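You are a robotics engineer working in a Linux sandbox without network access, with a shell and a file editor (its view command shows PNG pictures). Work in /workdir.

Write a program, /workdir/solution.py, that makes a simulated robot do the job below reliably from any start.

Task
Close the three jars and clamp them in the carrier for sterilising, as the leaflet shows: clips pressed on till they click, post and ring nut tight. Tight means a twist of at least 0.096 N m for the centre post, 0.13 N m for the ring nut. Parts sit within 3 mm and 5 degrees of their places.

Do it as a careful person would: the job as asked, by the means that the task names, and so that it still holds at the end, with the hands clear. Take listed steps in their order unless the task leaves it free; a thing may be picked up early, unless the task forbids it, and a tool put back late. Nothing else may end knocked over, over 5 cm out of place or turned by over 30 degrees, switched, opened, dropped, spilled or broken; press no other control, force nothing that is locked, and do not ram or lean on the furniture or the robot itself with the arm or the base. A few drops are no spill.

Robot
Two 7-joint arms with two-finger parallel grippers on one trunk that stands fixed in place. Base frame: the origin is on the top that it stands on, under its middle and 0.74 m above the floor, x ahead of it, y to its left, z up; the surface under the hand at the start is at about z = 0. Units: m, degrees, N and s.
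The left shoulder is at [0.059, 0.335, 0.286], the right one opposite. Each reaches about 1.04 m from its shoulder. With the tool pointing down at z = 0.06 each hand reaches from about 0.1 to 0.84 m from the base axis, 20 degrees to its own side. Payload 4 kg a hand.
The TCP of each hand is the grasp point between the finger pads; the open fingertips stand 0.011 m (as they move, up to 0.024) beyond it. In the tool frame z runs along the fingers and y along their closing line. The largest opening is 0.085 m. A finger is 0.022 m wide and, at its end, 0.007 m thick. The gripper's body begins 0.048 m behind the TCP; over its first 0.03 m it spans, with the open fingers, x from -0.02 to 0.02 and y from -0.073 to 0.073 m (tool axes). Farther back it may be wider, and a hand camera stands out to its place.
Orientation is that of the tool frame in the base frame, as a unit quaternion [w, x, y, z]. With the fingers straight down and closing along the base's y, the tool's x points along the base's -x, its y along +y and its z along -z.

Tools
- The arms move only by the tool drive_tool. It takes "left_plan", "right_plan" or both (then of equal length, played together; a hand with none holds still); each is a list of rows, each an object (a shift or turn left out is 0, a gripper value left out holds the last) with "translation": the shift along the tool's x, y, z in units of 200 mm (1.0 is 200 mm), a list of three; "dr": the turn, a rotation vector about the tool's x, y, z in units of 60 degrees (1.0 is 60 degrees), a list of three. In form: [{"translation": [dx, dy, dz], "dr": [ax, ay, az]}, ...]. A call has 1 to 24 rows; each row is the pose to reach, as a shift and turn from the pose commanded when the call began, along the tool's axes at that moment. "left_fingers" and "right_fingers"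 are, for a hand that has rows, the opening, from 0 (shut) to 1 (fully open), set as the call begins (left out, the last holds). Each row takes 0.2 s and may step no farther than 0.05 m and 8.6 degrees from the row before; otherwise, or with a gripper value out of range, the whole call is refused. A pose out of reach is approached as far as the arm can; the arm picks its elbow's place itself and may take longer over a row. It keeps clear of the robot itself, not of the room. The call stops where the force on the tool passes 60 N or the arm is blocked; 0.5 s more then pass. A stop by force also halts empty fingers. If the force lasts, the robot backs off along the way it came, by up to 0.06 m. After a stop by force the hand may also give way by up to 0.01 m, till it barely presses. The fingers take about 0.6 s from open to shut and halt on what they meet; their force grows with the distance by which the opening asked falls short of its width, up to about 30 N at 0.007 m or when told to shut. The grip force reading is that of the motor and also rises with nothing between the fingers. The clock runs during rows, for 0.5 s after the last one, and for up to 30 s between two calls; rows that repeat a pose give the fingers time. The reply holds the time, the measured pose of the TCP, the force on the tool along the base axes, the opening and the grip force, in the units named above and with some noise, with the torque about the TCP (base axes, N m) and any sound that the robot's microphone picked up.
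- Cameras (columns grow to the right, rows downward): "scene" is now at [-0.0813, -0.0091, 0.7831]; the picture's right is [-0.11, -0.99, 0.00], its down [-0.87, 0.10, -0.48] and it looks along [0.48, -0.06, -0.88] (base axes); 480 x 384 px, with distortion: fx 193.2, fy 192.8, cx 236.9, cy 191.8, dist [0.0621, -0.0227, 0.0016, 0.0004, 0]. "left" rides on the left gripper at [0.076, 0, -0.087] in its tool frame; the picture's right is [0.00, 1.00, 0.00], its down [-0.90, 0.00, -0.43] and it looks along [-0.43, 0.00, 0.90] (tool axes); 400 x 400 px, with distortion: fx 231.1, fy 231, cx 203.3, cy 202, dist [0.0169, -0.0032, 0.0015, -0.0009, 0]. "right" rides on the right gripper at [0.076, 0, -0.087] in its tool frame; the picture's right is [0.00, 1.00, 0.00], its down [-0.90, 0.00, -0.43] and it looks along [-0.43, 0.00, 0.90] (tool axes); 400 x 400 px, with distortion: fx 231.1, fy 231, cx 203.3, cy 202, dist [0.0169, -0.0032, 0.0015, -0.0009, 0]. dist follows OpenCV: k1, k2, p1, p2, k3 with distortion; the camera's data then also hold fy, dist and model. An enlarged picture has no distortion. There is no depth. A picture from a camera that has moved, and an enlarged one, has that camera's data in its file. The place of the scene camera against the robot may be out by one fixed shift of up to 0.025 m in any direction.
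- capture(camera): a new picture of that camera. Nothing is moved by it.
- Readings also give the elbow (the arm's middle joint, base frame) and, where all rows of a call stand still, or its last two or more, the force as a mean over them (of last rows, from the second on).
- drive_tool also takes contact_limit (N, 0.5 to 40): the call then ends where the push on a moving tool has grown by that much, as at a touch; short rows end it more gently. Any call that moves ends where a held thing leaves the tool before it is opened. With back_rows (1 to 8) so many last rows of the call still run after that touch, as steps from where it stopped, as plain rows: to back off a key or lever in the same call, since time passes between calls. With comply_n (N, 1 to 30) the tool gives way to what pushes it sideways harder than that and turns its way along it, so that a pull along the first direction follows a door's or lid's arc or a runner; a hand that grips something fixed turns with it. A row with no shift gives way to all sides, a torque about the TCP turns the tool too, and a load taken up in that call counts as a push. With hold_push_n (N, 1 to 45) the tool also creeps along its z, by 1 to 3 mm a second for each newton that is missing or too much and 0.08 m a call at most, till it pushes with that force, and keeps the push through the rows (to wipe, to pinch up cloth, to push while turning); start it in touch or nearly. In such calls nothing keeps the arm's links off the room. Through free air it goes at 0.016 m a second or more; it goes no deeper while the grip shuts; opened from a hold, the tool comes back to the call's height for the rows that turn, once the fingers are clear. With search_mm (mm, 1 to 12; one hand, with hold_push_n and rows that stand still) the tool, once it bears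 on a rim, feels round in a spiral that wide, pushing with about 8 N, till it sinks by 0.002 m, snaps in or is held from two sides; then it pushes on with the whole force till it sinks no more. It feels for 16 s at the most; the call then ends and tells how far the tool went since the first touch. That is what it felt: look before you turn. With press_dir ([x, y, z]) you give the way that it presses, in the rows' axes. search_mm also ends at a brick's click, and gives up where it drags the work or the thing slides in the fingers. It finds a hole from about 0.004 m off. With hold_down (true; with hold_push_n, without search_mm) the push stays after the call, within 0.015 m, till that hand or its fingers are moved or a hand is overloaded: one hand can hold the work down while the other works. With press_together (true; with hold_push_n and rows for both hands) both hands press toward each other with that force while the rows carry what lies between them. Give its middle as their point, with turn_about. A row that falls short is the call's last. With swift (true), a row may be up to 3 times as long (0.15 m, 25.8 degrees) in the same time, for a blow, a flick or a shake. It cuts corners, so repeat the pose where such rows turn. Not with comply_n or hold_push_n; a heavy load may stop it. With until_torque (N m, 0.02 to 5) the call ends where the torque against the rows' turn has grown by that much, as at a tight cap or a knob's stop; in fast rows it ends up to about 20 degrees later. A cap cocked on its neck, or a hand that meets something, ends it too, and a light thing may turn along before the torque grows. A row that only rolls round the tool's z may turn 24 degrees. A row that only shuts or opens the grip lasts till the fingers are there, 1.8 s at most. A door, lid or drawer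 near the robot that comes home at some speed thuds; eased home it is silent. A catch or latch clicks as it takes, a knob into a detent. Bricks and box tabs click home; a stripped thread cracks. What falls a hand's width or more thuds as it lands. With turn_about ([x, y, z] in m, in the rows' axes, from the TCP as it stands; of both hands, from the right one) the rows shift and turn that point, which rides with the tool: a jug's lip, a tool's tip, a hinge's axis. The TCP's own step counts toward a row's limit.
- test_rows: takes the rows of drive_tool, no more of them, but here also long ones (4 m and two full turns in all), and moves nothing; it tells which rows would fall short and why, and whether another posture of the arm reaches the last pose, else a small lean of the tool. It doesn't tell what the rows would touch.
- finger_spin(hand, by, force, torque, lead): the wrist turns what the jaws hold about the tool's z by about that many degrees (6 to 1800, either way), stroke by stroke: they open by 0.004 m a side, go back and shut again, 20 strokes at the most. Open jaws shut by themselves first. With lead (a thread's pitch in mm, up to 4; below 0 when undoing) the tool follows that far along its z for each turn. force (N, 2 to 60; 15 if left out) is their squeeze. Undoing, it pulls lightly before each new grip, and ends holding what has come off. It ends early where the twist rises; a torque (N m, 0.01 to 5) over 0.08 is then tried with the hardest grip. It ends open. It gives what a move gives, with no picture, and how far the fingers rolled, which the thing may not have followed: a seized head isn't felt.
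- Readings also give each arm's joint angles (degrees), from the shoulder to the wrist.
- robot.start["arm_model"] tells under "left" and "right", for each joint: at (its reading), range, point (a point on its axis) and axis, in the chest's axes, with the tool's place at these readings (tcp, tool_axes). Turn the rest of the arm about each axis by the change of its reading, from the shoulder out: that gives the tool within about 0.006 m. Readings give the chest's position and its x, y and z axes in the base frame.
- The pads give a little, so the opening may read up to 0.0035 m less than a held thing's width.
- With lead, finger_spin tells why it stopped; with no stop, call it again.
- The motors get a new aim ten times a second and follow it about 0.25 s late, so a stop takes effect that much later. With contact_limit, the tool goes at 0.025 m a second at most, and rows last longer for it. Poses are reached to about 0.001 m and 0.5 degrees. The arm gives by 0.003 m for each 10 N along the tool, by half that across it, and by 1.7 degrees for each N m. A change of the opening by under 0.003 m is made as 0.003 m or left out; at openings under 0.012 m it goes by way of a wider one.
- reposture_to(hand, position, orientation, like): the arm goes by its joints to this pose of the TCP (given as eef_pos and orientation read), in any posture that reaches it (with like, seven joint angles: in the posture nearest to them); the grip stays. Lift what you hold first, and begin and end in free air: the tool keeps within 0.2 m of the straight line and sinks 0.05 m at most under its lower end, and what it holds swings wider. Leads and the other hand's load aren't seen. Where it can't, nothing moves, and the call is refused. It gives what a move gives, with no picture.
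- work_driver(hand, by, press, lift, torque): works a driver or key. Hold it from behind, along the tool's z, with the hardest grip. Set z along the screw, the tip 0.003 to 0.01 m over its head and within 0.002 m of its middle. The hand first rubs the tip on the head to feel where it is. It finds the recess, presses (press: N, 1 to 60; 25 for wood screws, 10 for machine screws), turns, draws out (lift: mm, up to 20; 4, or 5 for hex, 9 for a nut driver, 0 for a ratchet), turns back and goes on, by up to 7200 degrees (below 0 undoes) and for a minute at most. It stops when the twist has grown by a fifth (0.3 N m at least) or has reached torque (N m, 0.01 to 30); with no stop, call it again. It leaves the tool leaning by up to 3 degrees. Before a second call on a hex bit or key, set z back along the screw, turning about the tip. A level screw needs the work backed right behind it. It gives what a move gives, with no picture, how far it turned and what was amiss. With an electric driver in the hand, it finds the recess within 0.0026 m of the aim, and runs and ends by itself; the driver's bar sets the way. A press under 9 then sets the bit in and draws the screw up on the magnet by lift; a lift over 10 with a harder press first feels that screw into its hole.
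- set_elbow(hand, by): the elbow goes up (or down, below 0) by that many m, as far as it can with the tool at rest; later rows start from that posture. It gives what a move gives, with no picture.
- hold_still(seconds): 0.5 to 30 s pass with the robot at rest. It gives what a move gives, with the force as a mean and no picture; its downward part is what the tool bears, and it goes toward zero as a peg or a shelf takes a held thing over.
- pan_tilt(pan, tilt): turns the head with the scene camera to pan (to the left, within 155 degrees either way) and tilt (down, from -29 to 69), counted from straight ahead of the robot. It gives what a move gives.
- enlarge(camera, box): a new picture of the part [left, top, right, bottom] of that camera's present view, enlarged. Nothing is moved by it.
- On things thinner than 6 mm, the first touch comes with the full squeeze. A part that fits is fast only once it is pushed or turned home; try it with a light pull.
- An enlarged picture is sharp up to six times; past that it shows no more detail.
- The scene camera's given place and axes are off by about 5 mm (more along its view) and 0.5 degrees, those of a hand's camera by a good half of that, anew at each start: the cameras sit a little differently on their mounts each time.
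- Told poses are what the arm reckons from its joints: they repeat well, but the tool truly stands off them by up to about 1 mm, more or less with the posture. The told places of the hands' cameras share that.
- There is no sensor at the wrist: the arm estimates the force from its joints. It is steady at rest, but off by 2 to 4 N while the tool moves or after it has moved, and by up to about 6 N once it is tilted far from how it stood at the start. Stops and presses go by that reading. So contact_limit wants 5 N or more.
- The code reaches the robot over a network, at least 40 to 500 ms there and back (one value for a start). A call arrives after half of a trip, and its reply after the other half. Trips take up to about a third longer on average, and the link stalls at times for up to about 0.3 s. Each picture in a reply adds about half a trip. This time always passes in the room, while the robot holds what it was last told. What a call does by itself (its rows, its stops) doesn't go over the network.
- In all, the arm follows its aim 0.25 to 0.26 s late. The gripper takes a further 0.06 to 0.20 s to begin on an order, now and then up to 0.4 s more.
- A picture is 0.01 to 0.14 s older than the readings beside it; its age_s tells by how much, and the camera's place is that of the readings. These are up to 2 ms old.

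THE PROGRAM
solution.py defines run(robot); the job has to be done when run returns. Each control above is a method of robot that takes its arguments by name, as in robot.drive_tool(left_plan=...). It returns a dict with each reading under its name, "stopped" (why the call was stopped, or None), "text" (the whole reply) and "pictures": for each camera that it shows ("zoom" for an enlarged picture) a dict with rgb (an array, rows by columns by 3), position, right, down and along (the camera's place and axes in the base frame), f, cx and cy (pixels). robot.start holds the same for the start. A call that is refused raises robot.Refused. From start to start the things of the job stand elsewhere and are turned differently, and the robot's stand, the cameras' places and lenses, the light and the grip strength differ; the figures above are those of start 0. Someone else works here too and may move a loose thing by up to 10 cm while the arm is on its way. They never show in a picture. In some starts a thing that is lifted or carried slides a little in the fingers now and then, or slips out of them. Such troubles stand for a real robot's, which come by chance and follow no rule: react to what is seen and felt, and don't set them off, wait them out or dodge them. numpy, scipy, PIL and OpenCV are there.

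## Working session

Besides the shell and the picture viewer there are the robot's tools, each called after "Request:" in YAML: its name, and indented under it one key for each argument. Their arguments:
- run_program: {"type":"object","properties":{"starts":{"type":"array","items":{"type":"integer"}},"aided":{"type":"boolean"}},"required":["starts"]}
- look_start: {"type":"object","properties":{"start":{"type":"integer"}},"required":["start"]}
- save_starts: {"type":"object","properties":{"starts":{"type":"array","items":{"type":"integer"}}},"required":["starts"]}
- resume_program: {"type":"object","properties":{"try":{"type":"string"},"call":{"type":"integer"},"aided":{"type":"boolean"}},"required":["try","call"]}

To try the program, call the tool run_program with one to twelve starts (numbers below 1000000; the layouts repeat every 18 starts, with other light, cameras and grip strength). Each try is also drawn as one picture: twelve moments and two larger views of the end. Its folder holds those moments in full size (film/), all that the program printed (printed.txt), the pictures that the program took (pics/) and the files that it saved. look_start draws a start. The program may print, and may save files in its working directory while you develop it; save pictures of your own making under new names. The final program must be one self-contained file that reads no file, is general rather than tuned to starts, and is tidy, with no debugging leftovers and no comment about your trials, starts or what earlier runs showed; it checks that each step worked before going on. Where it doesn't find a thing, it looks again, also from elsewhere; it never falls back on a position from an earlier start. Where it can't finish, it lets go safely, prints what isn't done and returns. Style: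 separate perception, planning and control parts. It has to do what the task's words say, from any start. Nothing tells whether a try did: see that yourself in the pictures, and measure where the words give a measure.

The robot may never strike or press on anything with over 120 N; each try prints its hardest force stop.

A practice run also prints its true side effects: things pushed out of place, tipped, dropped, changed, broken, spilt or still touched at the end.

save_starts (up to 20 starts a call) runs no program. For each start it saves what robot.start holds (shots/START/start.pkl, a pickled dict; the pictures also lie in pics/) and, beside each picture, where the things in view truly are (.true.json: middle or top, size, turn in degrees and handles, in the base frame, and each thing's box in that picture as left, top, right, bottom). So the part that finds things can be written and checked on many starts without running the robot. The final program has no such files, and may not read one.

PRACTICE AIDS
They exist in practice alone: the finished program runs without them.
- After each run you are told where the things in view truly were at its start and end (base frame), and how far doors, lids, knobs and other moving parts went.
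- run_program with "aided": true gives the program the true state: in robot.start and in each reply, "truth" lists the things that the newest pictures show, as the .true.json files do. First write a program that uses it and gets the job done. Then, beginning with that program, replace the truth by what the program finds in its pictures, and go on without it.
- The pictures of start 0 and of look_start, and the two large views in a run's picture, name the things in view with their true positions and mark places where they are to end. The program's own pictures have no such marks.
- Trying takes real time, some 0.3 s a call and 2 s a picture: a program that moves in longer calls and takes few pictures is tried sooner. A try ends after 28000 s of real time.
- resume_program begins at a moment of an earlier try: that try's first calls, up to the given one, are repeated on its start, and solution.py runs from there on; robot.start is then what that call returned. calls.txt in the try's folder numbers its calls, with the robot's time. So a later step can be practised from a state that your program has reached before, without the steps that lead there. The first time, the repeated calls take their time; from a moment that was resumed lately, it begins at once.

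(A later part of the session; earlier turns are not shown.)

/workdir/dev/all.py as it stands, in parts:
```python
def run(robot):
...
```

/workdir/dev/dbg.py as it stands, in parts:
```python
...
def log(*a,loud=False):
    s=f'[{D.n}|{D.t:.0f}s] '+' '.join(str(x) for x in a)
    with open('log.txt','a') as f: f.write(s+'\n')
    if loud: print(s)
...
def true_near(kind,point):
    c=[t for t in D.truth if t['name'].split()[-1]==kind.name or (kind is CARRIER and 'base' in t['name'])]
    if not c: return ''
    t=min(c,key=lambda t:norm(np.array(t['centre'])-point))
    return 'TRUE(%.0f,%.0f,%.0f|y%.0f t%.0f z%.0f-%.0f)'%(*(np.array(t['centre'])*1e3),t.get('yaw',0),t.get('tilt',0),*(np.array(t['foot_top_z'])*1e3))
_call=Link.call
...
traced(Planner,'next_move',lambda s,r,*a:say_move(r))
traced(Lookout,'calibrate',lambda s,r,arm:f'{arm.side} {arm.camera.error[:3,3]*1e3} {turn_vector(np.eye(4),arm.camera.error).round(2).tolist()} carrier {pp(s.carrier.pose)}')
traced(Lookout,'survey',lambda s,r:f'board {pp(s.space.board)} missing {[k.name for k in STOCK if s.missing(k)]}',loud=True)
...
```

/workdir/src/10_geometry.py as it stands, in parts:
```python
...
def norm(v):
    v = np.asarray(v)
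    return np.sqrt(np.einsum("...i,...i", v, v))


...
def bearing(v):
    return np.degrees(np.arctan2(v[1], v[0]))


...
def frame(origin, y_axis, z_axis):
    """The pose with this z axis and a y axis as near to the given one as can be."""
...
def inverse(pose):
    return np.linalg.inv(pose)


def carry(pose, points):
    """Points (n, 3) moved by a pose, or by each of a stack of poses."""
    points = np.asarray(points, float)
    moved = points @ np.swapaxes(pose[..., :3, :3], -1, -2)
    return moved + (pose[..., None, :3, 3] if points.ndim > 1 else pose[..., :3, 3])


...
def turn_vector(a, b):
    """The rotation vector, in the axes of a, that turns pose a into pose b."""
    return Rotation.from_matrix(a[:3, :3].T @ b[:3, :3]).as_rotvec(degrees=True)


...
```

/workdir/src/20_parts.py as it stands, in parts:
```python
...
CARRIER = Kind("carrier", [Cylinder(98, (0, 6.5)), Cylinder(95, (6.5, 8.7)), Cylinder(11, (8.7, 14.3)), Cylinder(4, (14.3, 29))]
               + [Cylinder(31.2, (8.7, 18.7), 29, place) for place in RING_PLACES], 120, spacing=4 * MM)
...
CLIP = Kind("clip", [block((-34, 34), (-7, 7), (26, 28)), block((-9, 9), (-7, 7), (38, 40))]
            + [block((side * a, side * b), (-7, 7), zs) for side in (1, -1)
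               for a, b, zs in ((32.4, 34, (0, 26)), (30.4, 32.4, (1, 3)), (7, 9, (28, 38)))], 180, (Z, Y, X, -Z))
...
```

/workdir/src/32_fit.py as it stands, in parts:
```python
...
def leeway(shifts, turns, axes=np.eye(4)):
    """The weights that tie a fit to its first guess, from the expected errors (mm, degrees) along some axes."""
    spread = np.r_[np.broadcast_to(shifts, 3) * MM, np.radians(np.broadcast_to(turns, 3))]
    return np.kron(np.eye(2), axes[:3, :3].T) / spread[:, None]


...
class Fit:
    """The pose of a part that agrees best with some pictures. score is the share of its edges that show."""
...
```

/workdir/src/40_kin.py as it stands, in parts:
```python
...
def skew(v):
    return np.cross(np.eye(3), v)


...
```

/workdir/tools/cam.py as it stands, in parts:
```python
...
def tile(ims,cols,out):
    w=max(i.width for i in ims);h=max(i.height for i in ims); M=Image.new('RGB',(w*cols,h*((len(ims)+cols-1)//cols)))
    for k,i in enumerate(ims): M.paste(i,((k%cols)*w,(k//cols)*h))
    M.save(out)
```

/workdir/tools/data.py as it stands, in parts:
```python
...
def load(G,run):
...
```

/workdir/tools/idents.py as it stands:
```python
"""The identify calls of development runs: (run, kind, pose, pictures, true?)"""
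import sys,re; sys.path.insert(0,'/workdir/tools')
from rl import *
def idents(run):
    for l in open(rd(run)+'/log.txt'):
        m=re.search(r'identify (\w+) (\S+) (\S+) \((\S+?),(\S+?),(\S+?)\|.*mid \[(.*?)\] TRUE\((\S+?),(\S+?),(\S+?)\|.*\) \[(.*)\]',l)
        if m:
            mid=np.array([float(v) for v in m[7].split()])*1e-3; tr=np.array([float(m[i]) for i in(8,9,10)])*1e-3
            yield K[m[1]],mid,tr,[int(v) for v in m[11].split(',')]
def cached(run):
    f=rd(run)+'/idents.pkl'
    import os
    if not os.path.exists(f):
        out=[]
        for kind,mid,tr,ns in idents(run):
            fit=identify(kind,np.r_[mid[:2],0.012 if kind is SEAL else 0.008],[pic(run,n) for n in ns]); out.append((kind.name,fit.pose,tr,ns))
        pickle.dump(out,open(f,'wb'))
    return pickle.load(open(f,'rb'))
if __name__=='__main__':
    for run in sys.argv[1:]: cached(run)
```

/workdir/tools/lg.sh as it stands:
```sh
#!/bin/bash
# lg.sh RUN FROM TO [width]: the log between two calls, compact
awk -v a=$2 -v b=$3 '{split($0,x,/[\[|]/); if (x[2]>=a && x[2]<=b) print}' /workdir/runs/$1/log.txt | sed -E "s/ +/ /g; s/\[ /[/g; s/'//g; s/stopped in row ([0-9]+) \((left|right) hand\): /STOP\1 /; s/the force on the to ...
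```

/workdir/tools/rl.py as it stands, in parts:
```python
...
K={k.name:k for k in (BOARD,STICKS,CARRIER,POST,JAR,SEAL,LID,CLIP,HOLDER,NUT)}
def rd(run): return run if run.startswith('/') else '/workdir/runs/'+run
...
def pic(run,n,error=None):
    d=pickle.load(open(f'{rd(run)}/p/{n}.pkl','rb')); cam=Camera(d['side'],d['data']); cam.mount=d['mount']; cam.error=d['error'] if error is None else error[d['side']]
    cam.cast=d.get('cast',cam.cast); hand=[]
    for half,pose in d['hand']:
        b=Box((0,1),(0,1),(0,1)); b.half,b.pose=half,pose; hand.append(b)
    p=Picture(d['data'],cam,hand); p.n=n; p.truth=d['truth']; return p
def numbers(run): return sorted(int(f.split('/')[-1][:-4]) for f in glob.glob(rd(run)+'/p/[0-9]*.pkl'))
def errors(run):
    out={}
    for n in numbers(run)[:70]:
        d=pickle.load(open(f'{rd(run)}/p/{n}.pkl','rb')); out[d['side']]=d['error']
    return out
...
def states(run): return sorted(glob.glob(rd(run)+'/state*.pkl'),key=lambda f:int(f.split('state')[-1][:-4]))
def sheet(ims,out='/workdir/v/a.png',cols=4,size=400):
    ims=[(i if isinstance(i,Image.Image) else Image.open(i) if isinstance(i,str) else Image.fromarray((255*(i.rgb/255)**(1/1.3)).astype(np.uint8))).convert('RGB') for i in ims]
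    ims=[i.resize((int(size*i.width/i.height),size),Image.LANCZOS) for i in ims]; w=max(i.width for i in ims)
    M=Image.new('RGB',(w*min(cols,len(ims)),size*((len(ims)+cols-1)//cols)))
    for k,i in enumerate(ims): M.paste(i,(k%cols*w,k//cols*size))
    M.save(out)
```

Request:
resume_program:
  try: "018_start0"
  call: 242
  aided: true

```text
start 0: the program ran to its end; ended at 2103 s after 616 calls; force stops 2, the hardest at 77 N; side effects: none; picture: runs/019_start0/film.png
truly, at the start (base frame, m): little coulis jar middle [0.247, 0.106, 0.05], turned 169.0 degrees; rubber seal middle [0.269, 0.235, 0.019], turned -90.0 degrees; glass lid middle [0.235, -0.237, 0.018], turned -93.0 degrees; little coulis jar middle [0.371, 0.096, 0.05], turned -8.0 degrees; rubber seal middle [0.365, 0.235, 0.019], turned -90.0 degrees; glass lid middle [0.365, -0.24, 0.018], turned -90.0 degrees; little coulis jar middle [0.47, 0.152, 0.05], turned -179.0 degrees; rubber seal middle [0.461, 0.235, 0.019], turned -90.0 degrees; glass lid middle [0.461, -0.24, 0.018], turned -90.0 degrees; three-armed holder middle [0.278, -0.13, 0.018], turned 90.0 degrees; spring clip middle [0.274, -0.329, 0.017], turned -70.0 degrees; spring clip middle [0.228, -0.355, 0.017], turned 121.0 degrees; spring clip middle [0.453, -0.319, 0.017], turned 83.0 degrees; centre post middle [0.255, 0.015, 0.072], turned -90.0 degrees; ring nut middle [0.212, -0.008, 0.014], turned 88.0 degrees; jar carrier leaflet middle [0.629, -0.204, 0.133], turned -90.0 degrees
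truly, at the end (base frame, m): little coulis jar middle [0.183, -0.253, 0.029], turned -158.0 degrees; rubber seal middle [0.169, -0.224, 0.034], turned 20.0 degrees; glass lid middle [0.227, -0.148, 0.021], turned -55.0 degrees; little coulis jar middle [0.369, -0.122, 0.059], turned -66.0 degrees; rubber seal middle [0.368, -0.118, 0.093], turned -157.0 degrees; glass lid middle [0.353, -0.085, 0.068], turned 33.0 degrees; little coulis jar middle [0.301, -0.337, 0.046], turned 67.0 degrees; rubber seal middle [0.27, -0.34, 0.056], turned 46.0 degrees; glass lid middle [0.262, -0.336, 0.056], turned 113.0 degrees; three-armed holder middle [0.278, -0.13, 0.018], turned 90.0 degrees; spring clip middle [0.274, -0.33, 0.017], turned -74.0 degrees; spring clip middle [0.26, -0.336, 0.058], turned -75.0 degrees; spring clip middle [0.419, -0.244, 0.032], turned 114.0 degrees; centre post middle [0.401, -0.168, 0.087], turned -107.0 degrees; ring nut middle [0.212, -0.008, 0.014], turned 88.0 degrees; jar carrier work board middle [0.365, -0.055, 0.012], turned -90.0 degrees
[255|655s] !! drive_tool stopped in row 5 (left hand): the held thing left the tool; the commanded pose is now the measured o
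[255|655s] line_up SETBACK the left arm stopped on its way: stopped in row 5 (left hand): the held thing left the tool; the commanded pose is now the measured one
the left arm stopped on its way: stopped in row 5 (left hand): the held thing left the tool; the commanded pose is now the measured one
[295|725s] SLID seal [-0.7  0.2  0. ] [0.1 1.  0.2]
[298|727s] SLID seal [-0.7  0.1 -0.5] [-0.   0.6  0.2]
[313|750s] SLID seal [0.2 0.  1.2] [ 0.1 -0.5  0. ]
the lid does not go down
[362|836s] SLID lid [ 0.2  0.1 -0.2] [4.5 2.7 0. ]
[402|907s] SLID lid [1.  0.2 0.3] [ 0.2 -0.1  0. ]
[421|935s] SLID lid [-1.9 -0.   2.1] [-4.3  4.4 -0. ]
[444|975s] SLID clip [-1.4 -0.3  1.5] [-7.5 -0.8  0.1]
[467|1016s] SLID clip [ 1.7  0.  -0.9] [0.6 0.1 0.3]
[470|1019s] SLID clip [0.5 0.  0.4] [0.2 0.2 0.1]
the clip does not click
[477|1033s] SLID clip [-0.2  0.1 -1.2] [-2.3 -0.1 -0. ]
[478|1038s] !! drive_tool stopped in row 20 (right hand): the force on the tool passed its limit at 77 N (the readings are fro
[746|1823s] view SETBACK the right arm did not take the planned posture
the right arm did not take the planned posture
the right arm stopped on its way: None
[763|1858s] SLID clip [-2.2 -0.2  2.7] [0.1 1.4 1.1]
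[766|1866s] SLID clip [ 1.7 -0.   0.1] [-2.5  1.2  0.1]
[833|2058s] !! reposture_to stopped (left hand): the force on the tool passed its limit at 60 N (the readings are from after the
[833|2058s] view SETBACK the left arm did not take the planned posture
the left arm did not take the planned posture
the right arm stopped on its way: None
[858|2102s] Traceback (most recent call last):
  File "solution.py", line 2221, in run
    if not seat.part: job.fill(seat)
                      ~~~~~~~~^^^^^^
  File "solution.py", line 2192, in fill
    r=_fill(self,seat); self.link.call('hold_still',seconds=0.5)
  File "solution.py", line 2099, in fill
    raise Setback(f"the {seat.kind.name} could not be fitted")
<run_path>.Setback: the clip could not be fitted

[858|2102s] END
```

```bash
cd /workdir; tools/lg.sh 019_start0 246 345 150 | grep -vE "view (left|right)|pick cpu|fingers: 0.87" | sed -E 's/Mz \S+ //; s/ cpu.*//'
```

```text
[247|644s] . drive l 5 [247.4 108.6 134.3] F [0.6, 0.9, -1.7] o 0.074 g 0.0 
[248|644s] fit jar 0.61/766 c1.26 (247.7,106.0,10.6|y-5.7 t0.0) d [0.2 -1.7 0. ] 0.0 TRUE(247,106,50|y169 t0 z10-90)
[249|647s] . drive l 5 {cl: 8} [247.8 106.8 88.8] F [0.5, 0.2, -2.5] o 0.074 g 0.0 
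[250|648s] . drive l 2 [247. 106.5 87.6] F [0.6, 0.3, -2.6] o 0.074 g 0.0 
[251|650s] . drive l 1 {fingers: 0.553} [247.2 106.4 87.7] F [0.8, 0.0, -1.7] o 0.0615 g 29.6 
[252|650s] fit jar 0.52/751 c0.89 (247.7,105.9,10.6|y-5.7 t0.0) d [-0. -0.1 0. ] 0.0 TRUE(247,106,50|y170 t0 z10-90)
[252|650s] fit held_jar 0.66/751 c1.54 (247.8,106.0,12.6|y-5.7 t0.4) d [-0. -0.1 2. ] 0.4 TRUE(247,106,50|y170 t0 z10-90)
[252|650s] measure_hold hold (1.0,-0.7,77.1|y-75.4 t179.7) seen (0.8,-0.8,75.1|y-75.4 t179.5)
[253|652s] . drive l 4 [247.3 106.1 112.7] F [0.9, 0.9, -5.5] o 0.0615 g 29.9 
[254|652s] fit held_jar 0.66/751 c1.78 (247.9,105.7,37.5|y-5.7 t0.4) d [-0. -0.1 1.9] 0.4 TRUE(247,105,75|y169 t0 z35-114)
[255|655s] . drive l 16 [257.5 94.5 253.2] F [0.2, 0.1, -1.9] o 0.0467 g 0.2 [STOP5 the held thing left the tool
[255|655s] !! drive_tool STOP5 the held thing left the tool
[255|655s] line_up SETBACK the left arm stopped on its way: STOP5 the held thing left the tool
[257|658s] . drive l 3 [257.8 94.8 298.5] F [1.2, 0.1, -2.4] o 0.074 g 0.0 
[258|660s] . drive l 3 [225.2 152.5 246.2] F [0.9, -0.4, -0.5] o 0.074 g 0.1 
[260|663s] . drive l 7 [409.4 241.4 280.7] F [0.7, 1.8, -1.9] o 0.074 g 0.1 
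[262|669s] . drive l 12 [262.6 188.1 220. ] F [0.5, 0.7, -2.0] o 0.074 g 0.0 
[264|672s] . drive l 8 [226.3 -49.9 239.5] F [0.5, 0.8, -1.7] o 0.074 g 0.0 
[266|676s] . drive l 12 [411.8 81.7 240.5] F [1.8, 0.9, -2.5] o 0.074 g 0.1 
[267|676s] identify jar 0.64 c1.48 (251.8,107.0,12.2|y-1.3 t0.3) mid [251.6 106.9 52.2] TRUE(251,106,50|y172 t0 z10-90) [263, 265, 267]
[267|676s] next_move left jar (251.6,106.9,10.6|y-1.3 t0.0) w62 pitch 0->0 SEAT (433.0,-103.4,19.2|y75.3 t0.0) cost 103
[269|682s] . drive l 9 [252. 107.2 132.4] F [1.2, 0.7, -3.0] o 0.074 g 0.1 
[270|682s] fit jar 0.62/765 c1.30 (251.0,106.8,10.6|y-1.3 t0.0) d [-0.6 -0. 0. ] 0.0 TRUE(251,106,50|y172 t0 z10-90)
[271|686s] . drive l 5 {cl: 8} [251.6 107.2 86.8] F [-1.4, -1.4, -2.1] o 0.074 g 0.0 
[272|687s] . drive l 1 {fingers: 0.553} [251.6 107.2 87.1] F [-1.4, -1.3, -2.0] o 0.0612 g 30.3 
[273|687s] fit jar 0.54/747 c0.92 (250.4,107.1,10.6|y-1.3 t0.0) d [-0.6 0.2 0. ] 0.0 TRUE(251,107,50|y172 t0 z10-90)
[273|687s] fit held_jar 0.65/747 c1.54 (250.8,107.3,12.5|y-1.3 t0.5) d [0. 0. 1.9] 0.5 TRUE(251,107,50|y172 t0 z10-90)
[273|687s] measure_hold hold (1.4,0.7,76.5|y-135.1 t179.6) seen (1.0,0.6,74.6|y-135.1 t179.8)
[274|690s] . drive l 4 [251.8 106.3 112.7] F [0.3, 0.0, -3.3] o 0.0612 g 29.9 
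[275|690s] fit held_jar 0.64/747 c1.59 (251.1,106.4,37.6|y-1.3 t0.5) d [0.1 0.1 1.4] 0.5 TRUE(251,106,75|y172 t0 z35-115)
[276|695s] . drive l 18 [434.2 -102.6 132.6] F [0.9, 1.1, -2.3] o 0.0612 g 29.9 
[277|695s] fit held_jar 0.68/745 c1.77 (433.9,-102.6,56.5|y75.3 t0.6) d [-0.3 0.6 0.4] 0.5 TRUE(433,-103,94|y-112 t0 z54-134)
[278|695s] fit carrier 0.60/379 c0.44 (404.5,-54.2,10.5|y60.3 t0.4) d [0.3 0. 0. ] 0.0 TRUE(404,-55,25|y-89 t0 z10-39)
[279|698s] . drive l 3 [434. -102.5 119.7] F [0.5, 1.1, -3.9] o 0.0612 g 29.9 
[280|698s] fit held_jar 0.67/744 c1.32 (434.3,-103.2,44.8|y75.1 t0.6) d [0.4 -0.1 1.6] 0.5 TRUE(435,-103,82|y-112 t0 z42-122)
[280|698s] line_up (433.3,-103.4,19.2|y75.3 t0.0)
[281|701s] . drive l 9 {cl: 6.0} [433.3 -102.4 96.3] F [-0.1, -0.1, -4.9] o 0.0612 g 29.5 [STOP9 touch]
[281|701s] lower 0.5 mm above
[283|704s] . drive l 3 [433.9 -102.5 141.2] F [-0.5, 0.8, -3.8] o 0.0745 g 0.0 
[284|704s] fit jar 0.56/760 c1.03 (433.9,-102.8,19.2|y75.3 t0.0) d [0.6 0.6 0. ] 0.0 TRUE(433,-103,59|y-111 t0 z19-99)
[285|706s] DONE jar (433.9,-102.8,19.2|y75.3 t0.0) TRUE(433,-103,59|y-111 t0 z19-99)
[285|706s] next_move left seal (465.6,236.5,18.7|y180.0 t0.0) w10 pitch 0->0 SEAT (432.5,-5.2,90.3|y60.3 t0.0) cost 250
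[286|708s] . drive l 1 {fingers: 0.259} [434. -102.7 141.2] F [-0.4, 0.8, -3.6] o 0.0224 g 0.1 
[287|712s] . drive l 14 [420.4 237.4 92.2] F [0.7, 0.9, -1.6] o 0.0224 g 0.0 
[288|712s] fit seal 0.78/286 c0.97 (467.3,235.6,18.7|y179.8 t0.0) d [1.8 -0.9 0. ] 0.2 TRUE(461,235,19|y-90 t0 z18-21)
[289|716s] . drive l 6 {cl: 8} [422.7 236.1 39.7] F [-0.6, 2.1, -2.0] o 0.0224 g 0.1 
[290|717s] . drive l 1 {fingers: 0.0} [422.8 236. 40. ] F [-0.5, 2.2, -1.9] o 0.01 g 29.9 
[291|717s] fit seal 0.70/273 c0.85 (467.6,235.7,18.7|y179.1 t0.0) d [0.3 0.2 0. ] 0.7 TRUE(461,236,19|y-91 t0 z18-21)
[291|717s] fit held_seal 0.83/273 c1.10 (466.7,235.7,20.3|y179.0 t1.4) d [-0.9 0. 1.7] 1.4 TRUE(461,236,19|y-91 t0 z18-21)
[291|717s] measure_hold hold (44.7,0.4,21.6|y-178.9 t179.7) seen (43.8,0.4,20.0|y-178.9 t178.3)
[292|719s] . drive l 4 [423.4 236. 64.9] F [0.6, 1.5, -2.9] o 0.01 g 29.4 
[293|719s] fit held_seal 0.77/272 c1.16 (467.2,235.7,44.7|y178.9 t0.6) d [-1.1 -0. 1.1] 0.6 TRUE(462,235,44|y-91 t0 z43-45)
[294|725s] . drive l 18 [454.4 34.9 137.8] F [-0.4, 3.0, -2.2] o 0.01 g 29.4 
[295|725s] fit held_seal 0.72/273 c1.00 (433.4,-2.8,118.1|y60.5 t0.3) d [0.6 1.5 1.7] 0.4 TRUE(435,1,117|y150 t0 z116-119)
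[295|725s] SLID seal [-0.7 0.2 0. ] [0.1 1. 0.2]
[296|725s] fit jar 0.61/388 c0.86 (432.1,-4.8,19.8|y-15.6 t0.1) d [-0.4 0.4 0. ] 0.0 TRUE(432,-6,59|y168 t0 z19-99)
[297|727s] . drive l 3 [453.5 33.3 125.7] F [-0.4, 2.2, -1.7] o 0.01 g 29.4 
[298|727s] fit held_seal 0.75/271 c1.09 (432.6,-3.3,105.8|y60.1 t0.9) d [0.6 1.4 2.2] 0.8 TRUE(434,0,105|y150 t1 z103-107)
[298|727s] SLID seal [-0.7 0.1 -0.5] [-0. 0.6 0.2]
[299|729s] . drive l 2 [453.9 33.1 125.8] F [0.3, 2.4, -1.4] o 0.01 g 29.3 
[299|729s] line_up (432.1,-4.8,90.3|y60.3 t0.0)
[300|731s] . drive l 6 {cl: 6.0} [453.5 32.1 111.4] F [0.0, 0.4, 0.3] o 0.01 g 29.6 
[300|731s] lower -0.9 mm above
[301|732s] . drive l 1 {fingers: 0.259} [453.7 32.6 110.6] F [0.3, 0.7, -1.7] o 0.0219 g 0.0 
[302|734s] . drive l 3 [452.9 31.5 155.6] F [0.6, -0.2, -0.5] o 0.0219 g 0.2 
[303|734s] fit seal 0.58/278 c0.63 (432.6,-3.7,90.3|y60.5 t0.0) d [0.5 1.1 0. ] 0.2 TRUE(434,-1,95|y150 t8 z89-101)
[304|736s] DONE seal (432.6,-3.7,90.3|y60.5 t0.0) TRUE(434,-1,95|y150 t8 z89-101)
[304|736s] next_move left seal (369.7,235.3,18.8|y179.6 t0.0) w10 pitch 25->25 SEAT (347.7,-54.9,90.1|y-179.7 t0.0) cost 267
[305|737s] . drive l 1 {fingers: 0.259} [453. 31.4 155.3] F [0.6, -0.2, -0.4] o 0.0219 g 0.1 
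[306|742s] . drive l 18 [352.7 235.7 96.8] F [1.2, 0.1, -2.5] o 0.0219 g 0.1 
[307|742s] fit seal 0.80/278 c1.08 (371.9,235.3,18.8|y179.7 t0.0) d [2.2 0. 0. ] 0.1 TRUE(365,235,19|y-90 t0 z18-21)
[308|745s] . drive l 7 {cl: 8} [335.8 236.1 43.4] F [1.1, -1.6, -1.0] o 0.0219 g 0.1 
[309|747s] . drive l 2 [336.9 234.9 41.7] F [1.7, -1.1, -1.8] o 0.0219 g 0.0 
[310|748s] . drive l 1 {fingers: 0.0} [336.9 234.9 41.7] F [1.8, -1.2, -1.8] o 0.01 g 29.5 
[311|748s] fit seal 0.78/272 c0.84 (372.1,235.1,18.8|y-179.4 t0.0) d [0.2 -0.3 0. ] 0.9 TRUE(365,235,19|y-90 t0 z18-21)
[311|748s] fit held_seal 0.80/270 c1.03 (371.7,235.1,20.2|y-179.3 t0.4) d [-0.4 0. 1.4] 0.4 TRUE(365,235,19|y-90 t0 z18-21)
[311|748s] measure_hold hold (41.6,-0.6,6.0|y178.9 t155.2) seen (40.7,-0.6,4.9|y178.8 t154.8)
[312|750s] . drive l 4 [336.9 234.5 67.3] F [0.3, -1.2, -2.1] o 0.01 g 30.2 
[313|750s] fit held_seal 0.73/270 c1.07 (371.5,234.7,44.6|y-179.2 t0.0) d [-0.7 -0. 0.2] 0.2 TRUE(365,235,45|y-90 t0 z43-46)
[313|750s] SLID seal [0.2 0. 1.2] [0.1 -0.5 0. ]
[314|755s] . drive l 10 [311.9 -55.2 140.3] F [0.0, 0.1, -3.9] o 0.01 g 30.2 
[315|755s] fit held_seal 0.66/270 c0.92 (347.1,-55.4,118.5|y180.0 t0.0) d [0.1 0. 2. ] 0.2 TRUE(341,-55,118|y-90 t1 z116-120)
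[316|755s] fit jar 0.57/588 c0.77 (349.7,-54.6,19.6|y0.4 t0.1) d [2. 0.3 0. ] 0.0 TRUE(347,-55,59|y2 t0 z19-99)
[317|758s] . drive l 3 [314.2 -54.8 127.3] F [1.4, -0.1, -2.3] o 0.01 g 30.0 
[318|758s] fit held_seal 0.68/252 c0.90 (349.3,-55.0,105.7|y180.0 t0.1) d [-0.1 0.1 2.2] 0.1 TRUE(343,-55,105|y-90 t1 z104-107)
[318|758s] line_up (349.7,-54.6,90.1|y-179.7 t0.0)
[319|761s] . drive l 6 {cl: 6.0} [314.3 -54.8 114.1] F [0.7, 0.8, 1.3] o 0.01 g 29.7 
[319|761s] lower 0.2 mm above
[320|762s] . drive l 1 {fingers: 0.259} [313.9 -55.6 111.8] F [1.4, 0.0, -1.9] o 0.0219 g 0.0 
[321|764s] . drive l 3 [332.5 -55.3 153.4] F [-0.3, -0.9, -2.1] o 0.0219 g 0.0 
[322|764s] fit seal 0.46/255 c0.35 (347.2,-54.5,90.1|y179.1 t0.0) d [-2.5 0.2 0. ] 1.2 TRUE(343,-55,95|y-91 t7 z89-101)
[323|766s] DONE seal (347.2,-54.5,90.1|y179.1 t0.0) TRUE(343,-55,95|y-91 t7 z89-101)
[323|766s] next_move left seal (273.2,236.1,18.9|y179.7 t0.0) w10 pitch 25->25 SEAT (433.9,-102.8,89.7|y-59.7 t0.0) cost 342
[324|767s] . drive l 1 {fingers: 0.259} [332.2 -55.3 153.4] F [-0.3, -0.9, -1.9] o 0.0219 g 0.0 
[325|770s] . drive l 9 [256.8 236.1 95. ] F [0.7, 1.1, -1.2] o 0.0219 g 0.1 
[326|770s] fit seal 0.80/278 c1.09 (275.7,235.1,18.9|y179.6 t0.0) d [2.5 -1. 0. ] 0.1 TRUE(269,235,19|y-90 t0 z18-21)
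[327|773s] . drive l 7 {cl: 8} [240. 235. 41.6] F [1.3, -1.3, -2.6] o 0.0219 g 0.1 
[328|775s] . drive l 1 {fingers: 0.0} [240.2 234.9 41.8] F [1.2, -1.3, -2.8] o 0.01 g 29.5 
[329|775s] fit seal 0.82/270 c0.88 (276.1,235.0,18.9|y-179.3 t0.0) d [0.4 -0.2 0. ] 1.1 TRUE(269,235,19|y-90 t0 z18-21)
[329|775s] fit held_seal 0.83/270 c1.07 (275.7,235.1,20.0|y-179.2 t0.2) d [-0.4 0. 1.1] 0.3 TRUE(269,235,19|y-90 t0 z18-21)
[329|775s] measure_hold hold (42.2,-0.4,5.9|y178.9 t155.4) seen (41.3,-0.4,5.0|y178.7 t155.2)
[330|777s] . drive l 4 [240.6 234.8 67.2] F [0.1, -0.2, -1.7] o 0.01 g 30.3 
[331|777s] fit held_seal 0.76/270 c1.12 (275.6,235.0,45.0|y-179.4 t0.1) d [-0.9 0. 0.7] 0.1 TRUE(269,235,45|y-90 t0 z43-46)
[332|783s] . drive l 22 [450.6 -135. 139. ] F [-0.4, 2.7, -1.7] o 0.01 g 29.7 
[333|783s] fit held_seal 0.67/270 c0.77 (433.2,-103.9,116.9|y-60.0 t1.3) d [0.3 -0. 1. ] 1.2 TRUE(436,-109,117|y30 t0 z115-118)
[334|783s] fit jar 0.57/598 c0.51 (433.6,-100.4,19.2|y75.3 t0.0) d [-0.4 2.4 0. ] 0.0 TRUE(433,-103,59|y-111 t0 z19-99)
[335|786s] . drive l 3 [451. -132.3 127.5] F [0.2, 1.9, -1.8] o 0.01 g 29.7 
[336|786s] fit held_seal 0.69/259 c0.95 (433.5,-101.2,105.3|y-60.0 t0.6) d [0.3 -0.1 0.8] 0.7 TRUE(436,-107,105|y30 t0 z103-106)
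[337|788s] . drive l 2 [451. -131.4 126.1] F [1.0, 1.7, -1.8] o 0.01 g 30.1 
[337|788s] line_up (433.6,-100.4,89.7|y-59.7 t0.0)
[338|790s] . drive l 6 {cl: 6.0} [450.6 -131.7 113.3] F [-1.4, 3.0, 2.6] o 0.01 g 29.5 
[338|790s] lower 0.6 mm above
[339|792s] . drive l 1 {fingers: 0.259} [450.6 -131.3 113.1] F [0.1, 2.8, -4.0] o 0.0219 g 0.0 
[340|793s] . drive l 3 [441.5 -114.6 151. ] F [0.4, -0.6, -2.2] o 0.0219 g 0.1 
[341|793s] fit seal 0.45/253 c0.31 (434.9,-102.3,89.7|y-59.9 t0.0) d [1.3 -1.9 0. ] 0.2 TRUE(436,-106,94|y30 t7 z89-100)
[342|795s] DONE seal (434.9,-102.3,89.7|y-59.9 t0.0) TRUE(436,-106,94|y30 t7 z89-100)
[342|795s] next_move right lid (462.2,-240.2,9.5|y-8.4 t0.0) w61 pitch 0->0 SEAT (432.1,-4.8,92.8|y120.3 t0.0) cost 245
[343|803s] . drive l 21 [445.9 365. 330. ] F [-0.3, -0.8, -1.2] o 0.0219 g 0.1 
[344|804s] . drive r 1 {fingers: 0.864} [533.7 -315.8 439.6] F [-0.2, -1.5, -0.7] o 0.0733 g 0.0 
[345|808s] . drive r 11 [461.8 -239.6 83.7] F [0.0, -1.2, -1.7] o 0.0733 g 0.1 
```

```bash
cd /workdir && ls runs/019_start0/o | head -60 | tr '\n' ' '; python3 -c "
import sys; sys.path.insert(0,'tools')
from rl import *
r='runs/019_start0/o/'
sheet([r+'0307_seal.jpg',r+'0316_jar.jpg',r+'0318_held_seal.jpg',pic('019_start0',318),pic('019_start0',322),pic('019_start0',303)],cols=3,size=480)"
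```

```text
0248_jar.jpg 0252_held_jar.jpg 0252_jar.jpg 0254_held_jar.jpg 0267_id_jar.jpg 0270_jar.jpg 0273_held_jar.jpg 0273_jar.jpg 0275_held_jar.jpg 0277_held_jar.jpg 0278_carrier.jpg 0280_held_jar.jpg 0284_jar.jpg 0288_seal.jpg 0291_held_seal.jpg 0291_seal.jpg 0293_held_seal.jpg 0295_held_seal.jpg 0296_jar.jpg 0298_held_seal.jpg 0303_seal.jpg 0307_seal.jpg 0311_held_seal.jpg 0311_seal.jpg 0313_held_seal.jpg 0315_held_seal.jpg 0316_jar.jpg 0318_held_seal.jpg 0322_seal.jpg 0326_seal.jpg 0329_held_seal.jpg 0329_seal.jpg 0331_held_seal.jpg 0333_held_seal.jpg 0334_jar.jpg 0336_held_seal.jpg 0341_seal.jpg 0346_lid.jpg 0350_held_lid.jpg 0350_lid.jpg 0352_held_lid.jpg 0354_held_lid.jpg 0355_jar.jpg 0357_held_lid.jpg 0360_held_lid.jpg 0362_held_lid.jpg 0372_id_lid.jpg 0375_lid.jpg 0378_held_lid.jpg 0378_lid.jpg 0380_held_lid.jpg 0382_held_lid.jpg 0383_jar.jpg 0385_held_lid.jpg 0390_lid.jpg 0394_lid.jpg 0398_held_lid.jpg 0398_lid.jpg 0400_held_lid.jpg 0402_held_lid.jpg 
```

View /workdir/v/a.png

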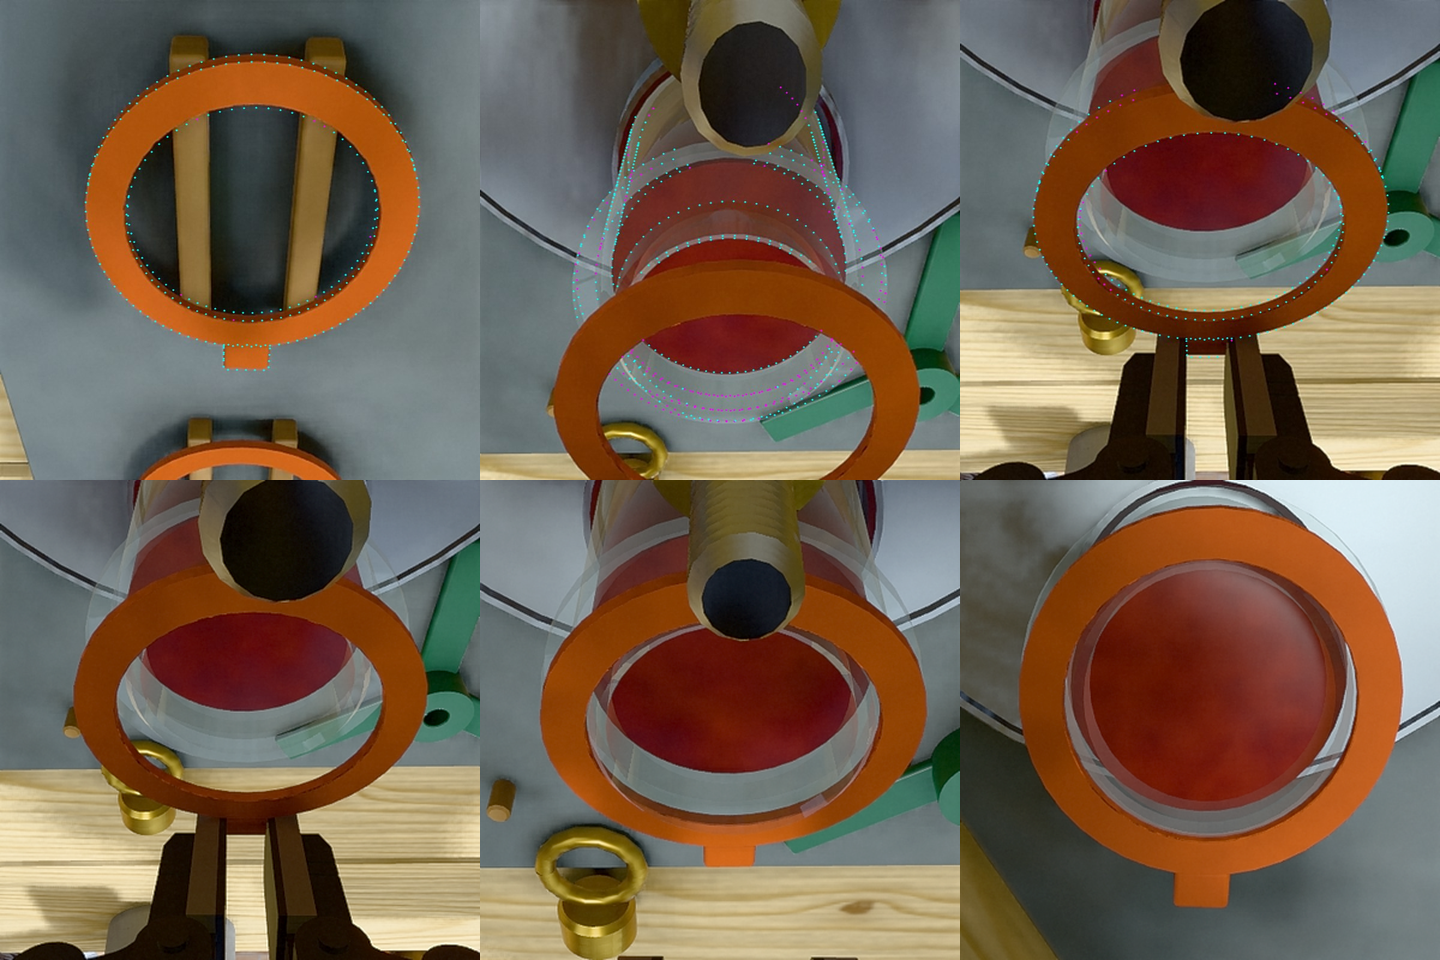

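```bash
cd /workdir && export OMP_NUM_THREADS=1 && cat > /tmp/t.py <<'EOF'
import sys; sys.path.insert(0,'/workdir/tools')
from idents import *
rows=[]
def add(run,n,kind,pose,tag):
    p=pic(run,n)
    T=[t for t in p.truth if t['name'].split()[-1]==kind.name]
    if not T: return
    t=min(T,key=lambda t:norm(np.array(t['centre'])-carry(pose,kind.middle))); c=np.array(t['centre'])
    if norm(c-carry(pose,kind.middle))>0.008 or t['tilt']>1: return
    f=Fit(kind,pose,[p],leeway(10,0.2),reaches=Fit.REACHES[1:])
    m=carry(inverse(p.pose),carry(f.pose,kind.middle)); q=carry(inverse(p.pose),c)
    lat=(m[:2]/m[2]-q[:2]/q[2])*q[2]
    rows.append((p.camera.name,tag,kind.name,n,q,lat,norm(m)-norm(q),p.pose))
for name,pose,tr,ns in cached('017_start0'):
    if name in('jar','seal','lid'):
        for n in ns: add('017_start0',n,K[name],pose,'far')
for run,hi in(('018_start0',251),('019_start0',425)):
    for f in sorted(glob.glob(rd(run)+'/p/fit*.pkl')):
        d=pickle.load(open(f,'rb'))
        if d['kind'] in('jar','seal','lid') and d['pics'][0]<hi and not d['held']: add(run,d['pics'][0],K[d['kind']],d['pose'],'near')
pickle.dump(rows,open('/tmp/rows.pkl','wb'))
for r in rows:
    if r[0]=='left': print(r[1],r[2],r[3],'dir %.0f %.0f d %.0f'%(*np.degrees(np.arctan(r[4][:2]/r[4][2])),norm(r[4])*1e3),'lat',r[5]*1e3,'range %.1f'%(r[6]*1e3),'down bearing %.0f'%bearing(r[7][:3,1]))
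EOF
python3 /tmp/t.py
```

```text
far jar 51 dir 1 -26 d 253 lat [-0.   0.7] range -3.0 down bearing 60
far jar 53 dir 18 -10 d 340 lat [1.2 1.7] range -0.8 down bearing 8
far jar 55 dir -17 -10 d 340 lat [-0.1  1.4] range -1.2 down bearing 22
far seal 57 dir 0 -26 d 246 lat [0.7 1.2] range -3.3 down bearing 30
far seal 59 dir 18 -6 d 335 lat [1.5 1.7] range -2.1 down bearing -16
far seal 61 dir 18 -6 d 336 lat [-0.5  1.8] range -2.8 down bearing 70
far jar 63 dir -16 -27 d 252 lat [-1.2  0. ] range -2.7 down bearing 60
far jar 65 dir 17 -10 d 339 lat [1.3 1.6] range -0.8 down bearing 8
far jar 68 dir -17 -10 d 342 lat [-0.2  0.6] range -1.3 down bearing 19
far seal 70 dir -17 -27 d 245 lat [0.5 0.2] range -3.5 down bearing 0
far seal 72 dir -18 -7 d 337 lat [0.3 0.5] range -4.1 down bearing -14
far seal 74 dir -17 -5 d 338 lat [-0.5 -1.3] range -3.3 down bearing -103
far seal 76 dir 17 -26 d 246 lat [ 2.5 -1.7] range -2.5 down bearing -90
far seal 78 dir -17 -5 d 336 lat [0.4 0.2] range -3.8 down bearing -40
far seal 80 dir -17 -6 d 335 lat [-0.   1.4] range -2.5 down bearing 20
far jar 84 dir 17 -26 d 254 lat [ 2.2 -0.3] range -2.3 down bearing -30
far jar 86 dir -17 -26 d 342 lat [ 0.4 -0.8] range -1.7 down bearing -12
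far jar 92 dir 18 -10 d 341 lat [0.5 1.4] range -1.5 down bearing 38
near jar 194 dir 1 -2 d 184 lat [-0.7  0.7] range -2.3 down bearing 116
near jar 221 dir 1 -2 d 185 lat [-0.3  0.6] range -2.8 down bearing 104
near jar 225 dir 1 -1 d 184 lat [-0.6  0.8] range -2.3 down bearing 125
near jar 241 dir 1 -2 d 184 lat [-0.5  0.5] range -2.6 down bearing 136
near jar 245 dir 1 -3 d 184 lat [-0.5  1. ] range -2.4 down bearing 99
near jar 248 dir 1 -3 d 185 lat [-0.5  0.7] range -2.5 down bearing 100
near jar 252 dir 1 5 d 144 lat [-0.5  1.1] range -2.4 down bearing 99
near jar 270 dir 1 -3 d 183 lat [0.6 1.5] range -1.9 down bearing 44
near jar 273 dir 1 5 d 143 lat [0.6 1. ] range -2.2 down bearing 44
near jar 284 dir 1 -2 d 184 lat [-1.   0.6] range -2.8 down bearing 120
near seal 288 dir 2 -13 d 163 lat [-0.4 -1.6] range -2.9 down bearing -180
near seal 291 dir 2 -6 d 113 lat [ 0.3 -1. ] range -3.5 down bearing -180
near jar 296 dir 1 -16 d 167 lat [0.5 1.5] range 0.3 down bearing 62
near seal 307 dir 2 -14 d 155 lat [-0.2 -1.4] range -3.6 down bearing -179
near seal 311 dir 2 -2 d 103 lat [ 0.  -0.3] range -3.7 down bearing 180
near jar 316 dir 1 -21 d 146 lat [-0.4 -1.5] range -2.9 down bearing 179
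near seal 326 dir 2 -13 d 154 lat [-0.  -1.4] range -3.3 down bearing -180
near seal 329 dir 2 -3 d 103 lat [ 0.1 -0.4] range -3.7 down bearing -180
near jar 334 dir 1 -22 d 144 lat [ 1.8 -0.7] range -2.6 down bearing -61
```

```bash
cd /workdir && export OMP_NUM_THREADS=1 && cat > tools/sizes.py <<'EOF'
"""Bundle adjustment against the truth: apparent size of each kind, and the cameras' true errors."""
import sys,os; sys.path.insert(0,'/workdir/tools')
from idents import *
def measure(run,n,kind,pose,tag):
    p=pic(run,n); name='base' if kind is CARRIER else kind.name
    T=[t for t in p.truth if t['name'].split()[-1]==name]
    if not T: return
    t=min(T,key=lambda t:norm(np.array(t['centre'])-carry(pose,kind.middle))); c=np.array(t['centre'])
    point=kind.extents.mean(1)
    if norm(c-carry(pose,point))>0.007 or abs(t['tilt']-(90 if kind is CLIP and t['tilt']>45 else 0))>0: return
    f=Fit(kind,pose,[p],leeway(10,0.2),reaches=Fit.REACHES[1:])
    foot=t['foot_top_z'][0]; h=np.ptp(carry(pose,kind.hull)[:,2]) if kind is not CLIP or t['tilt']==0 else 0.014
    lv=[0,0.01,0.018,0.0187,0.0243,0.0917]; foot0=min(lv,key=lambda v:abs(v-foot))
    if abs(foot0-foot)<0.00051: c[2]=foot0+(h if kind is CLIP and t['tilt'] else np.ptp(kind.extents[2]))/2
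    return (run[4:],p.camera.name,kind.name,tag,carry(inverse(p.pose),carry(f.pose,point)),carry(inverse(p.told),c),p.told,p.camera.error)
def rows_of(run,hi=9999):
    f=rd(run)+'/sizes.pkl'
    if os.path.exists(f): return pickle.load(open(f,'rb'))
    rows=[]
    if states(run) and os.path.exists(rd(run)+'/p/2.pkl') and run.startswith('017'):
        for name,pose,tr,ns in cached(run): rows+=[measure(run,n,K[name],pose,'far') for n in ns]
        S=pickle.load(open(states(run)[0],'rb')); c=S['parts'][0][1]
        calls=[int(l[1:].split('|')[0]) for l in open(rd(run)+'/log.txt') if ' calibrate ' in l]
        for k in calls: rows+=[measure(run,n,CARRIER,frame(np.r_[c[:2,3],0.01],c[:3,1],Z),'far') for n in [n for n in numbers(run) if n<=k][-4:]]
    for g in sorted(glob.glob(rd(run)+'/p/fit*.pkl')):
        d=pickle.load(open(g,'rb'))
        if d['pics'][0]<hi and not d['held'] and len(d['pics'])==1: rows.append(measure(run,d['pics'][0],K[d['kind']],d['pose'],'near'))
    rows=[r for r in rows if r]; pickle.dump(rows,open(f,'wb')); return rows
def solve(rows):
    cams=sorted({r[:2] for r in rows}); kinds=sorted({r[2] for r in rows}); N=9*len(cams)+len(kinds)
    A=[];b=[]
    for r in rows:
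        m,q,told=r[4:7]; i=9*cams.index(r[:2]); J=np.zeros((3,N)); J[:,i:i+3]=-np.eye(3); J[:,i+3:i+6]=skew(q); J[:,i+6:i+9]=told[:3,:3].T; J[:,9*len(cams)+kinds.index(r[2])]=-q
        W=np.diag([1/0.5e-3,1/0.5e-3,1/np.hypot(0.5e-3,norm(q)*(0.006 if r[2]=='post' else 0.002))])@frame(0*Z,Y,q)[:3,:3].T
        A.append(W@J); b.append(W@(m-q))
    P=np.diag(1/np.r_[np.tile([2e-3,2e-3,3e-3,*[np.radians(.25)]*3,.5e-3,.5e-3,.5e-3],len(cams)),[0.02]*len(kinds)])
    A0=np.concatenate(A); b0=np.concatenate(b); H=A0.T@A0+P@P; x=np.linalg.solve(H,A0.T@b0); sd=np.sqrt(np.diag(np.linalg.inv(H)))
    print('rms',(b0-A0@x).reshape(-1,3).std(0))
    for j,k in enumerate(kinds): print(k,sum(r[2]==k for r in rows),'size %+.2f%% +-%.2f'%(100*x[9*len(cams)+j],100*sd[9*len(cams)+j]))
    for j,c in enumerate(cams):
        E=[r[7] for r in rows if r[:2]==c][-1]; v=x[9*j:9*j+9]
        print(c,'true',v[:3]*1e3,np.degrees(v[3:6]).round(2).tolist(),'world',v[6:]*1e3,'| calibrated',E[:3,3]*1e3,turn_vector(np.eye(4),E).round(2).tolist())
if __name__=='__main__':
    solve([r for a in sys.argv[1:] for r in rows_of(a.split(':')[0],int((a+':9999').split(':')[1]))])
EOF
python3 tools/sizes.py 017_start{0,1,2,4,6,8} 018_start0 019_start0:425
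```

```text
rms [0.8 0.9 1.7]
carrier 51 size -0.42% +-0.05
clip 48 size -0.40% +-0.05
holder 15 size -0.29% +-0.08
jar 62 size -0.23% +-0.05
lid 57 size -0.71% +-0.05
nut 3 size -0.32% +-0.16
post 20 size -0.49% +-0.14
seal 60 size +0.03% +-0.05
('start0', 'left') true [-3.4  0.5  4. ] [0.04, 0.14, -0.27] world [ 0.9  0.8 -0.4] | calibrated [-2.4  0.8  1. ] [-0.06, -0.05, -0.17]
('start0', 'right') true [1.1 0.7 1.4] [-0.17, 0.55, -0.09] world [ 0.9  0.4 -0.6] | calibrated [ 1.9  1.7 -0.6] [-0.12, 0.36, 0.16]
('start1', 'left') true [-0.7 -1.5 -0.8] [-0.25, 0.05, -0.03] world [ 0.  -1.   0.2] | calibrated [0. 0. 0.] [0.0, 0.0, 0.0]
('start1', 'right') true [ 0.1 -1.3  2.9] [-0.14, -0.26, -0.36] world [-0.8 -0.2  0.3] | calibrated [0. 0. 0.] [0.0, 0.0, 0.0]
('start2', 'left') true [-0.7 -0.9 -0.3] [0.07, 0.11, -0.4] world [-0.9  0.   0. ] | calibrated [0. 0. 0.] [0.0, 0.0, 0.0]
('start2', 'right') true [-1.5 -1.   0.6] [0.09, -0.33, 0.2] world [-0.9  0.5  0.7] | calibrated [0. 0. 0.] [0.0, 0.0, 0.0]
('start4', 'left') true [ 0.9 -0.2  2.8] [-0.07, -0.03, 0.14] world [-0.4 -0.4  0.1] | calibrated [0. 0. 0.] [0.0, 0.0, 0.0]
('start4', 'right') true [-0.9 -1.6 -1.1] [-0.15, 0.19, 0.2] world [-0.7  0.3 -0.2] | calibrated [0. 0. 0.] [0.0, 0.0, 0.0]
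('start6', 'left') true [-0.  -1.5  2. ] [-0.15, -0.05, 0.08] world [-0.2 -0.1 -0.2] | calibrated [0. 0. 0.] [0.0, 0.0, 0.0]
('start6', 'right') true [-1.3 -1.3  2.4] [-0.15, -0.1, 0.28] world [ 0.8  0.  -0.1] | calibrated [0. 0. 0.] [0.0, 0.0, 0.0]
('start8', 'left') true [ 1.1 -2.1 -2.4] [0.08, -0.07, 0.1] world [-1.4  0.1  0.3] | calibrated [0. 0. 0.] [0.0, 0.0, 0.0]
('start8', 'right') true [-0.1 -0.4  0.1] [0.32, -0.14, 0.01] world [-0.2  0.6 -0.4] | calibrated [0. 0. 0.] [0.0, 0.0, 0.0]
```

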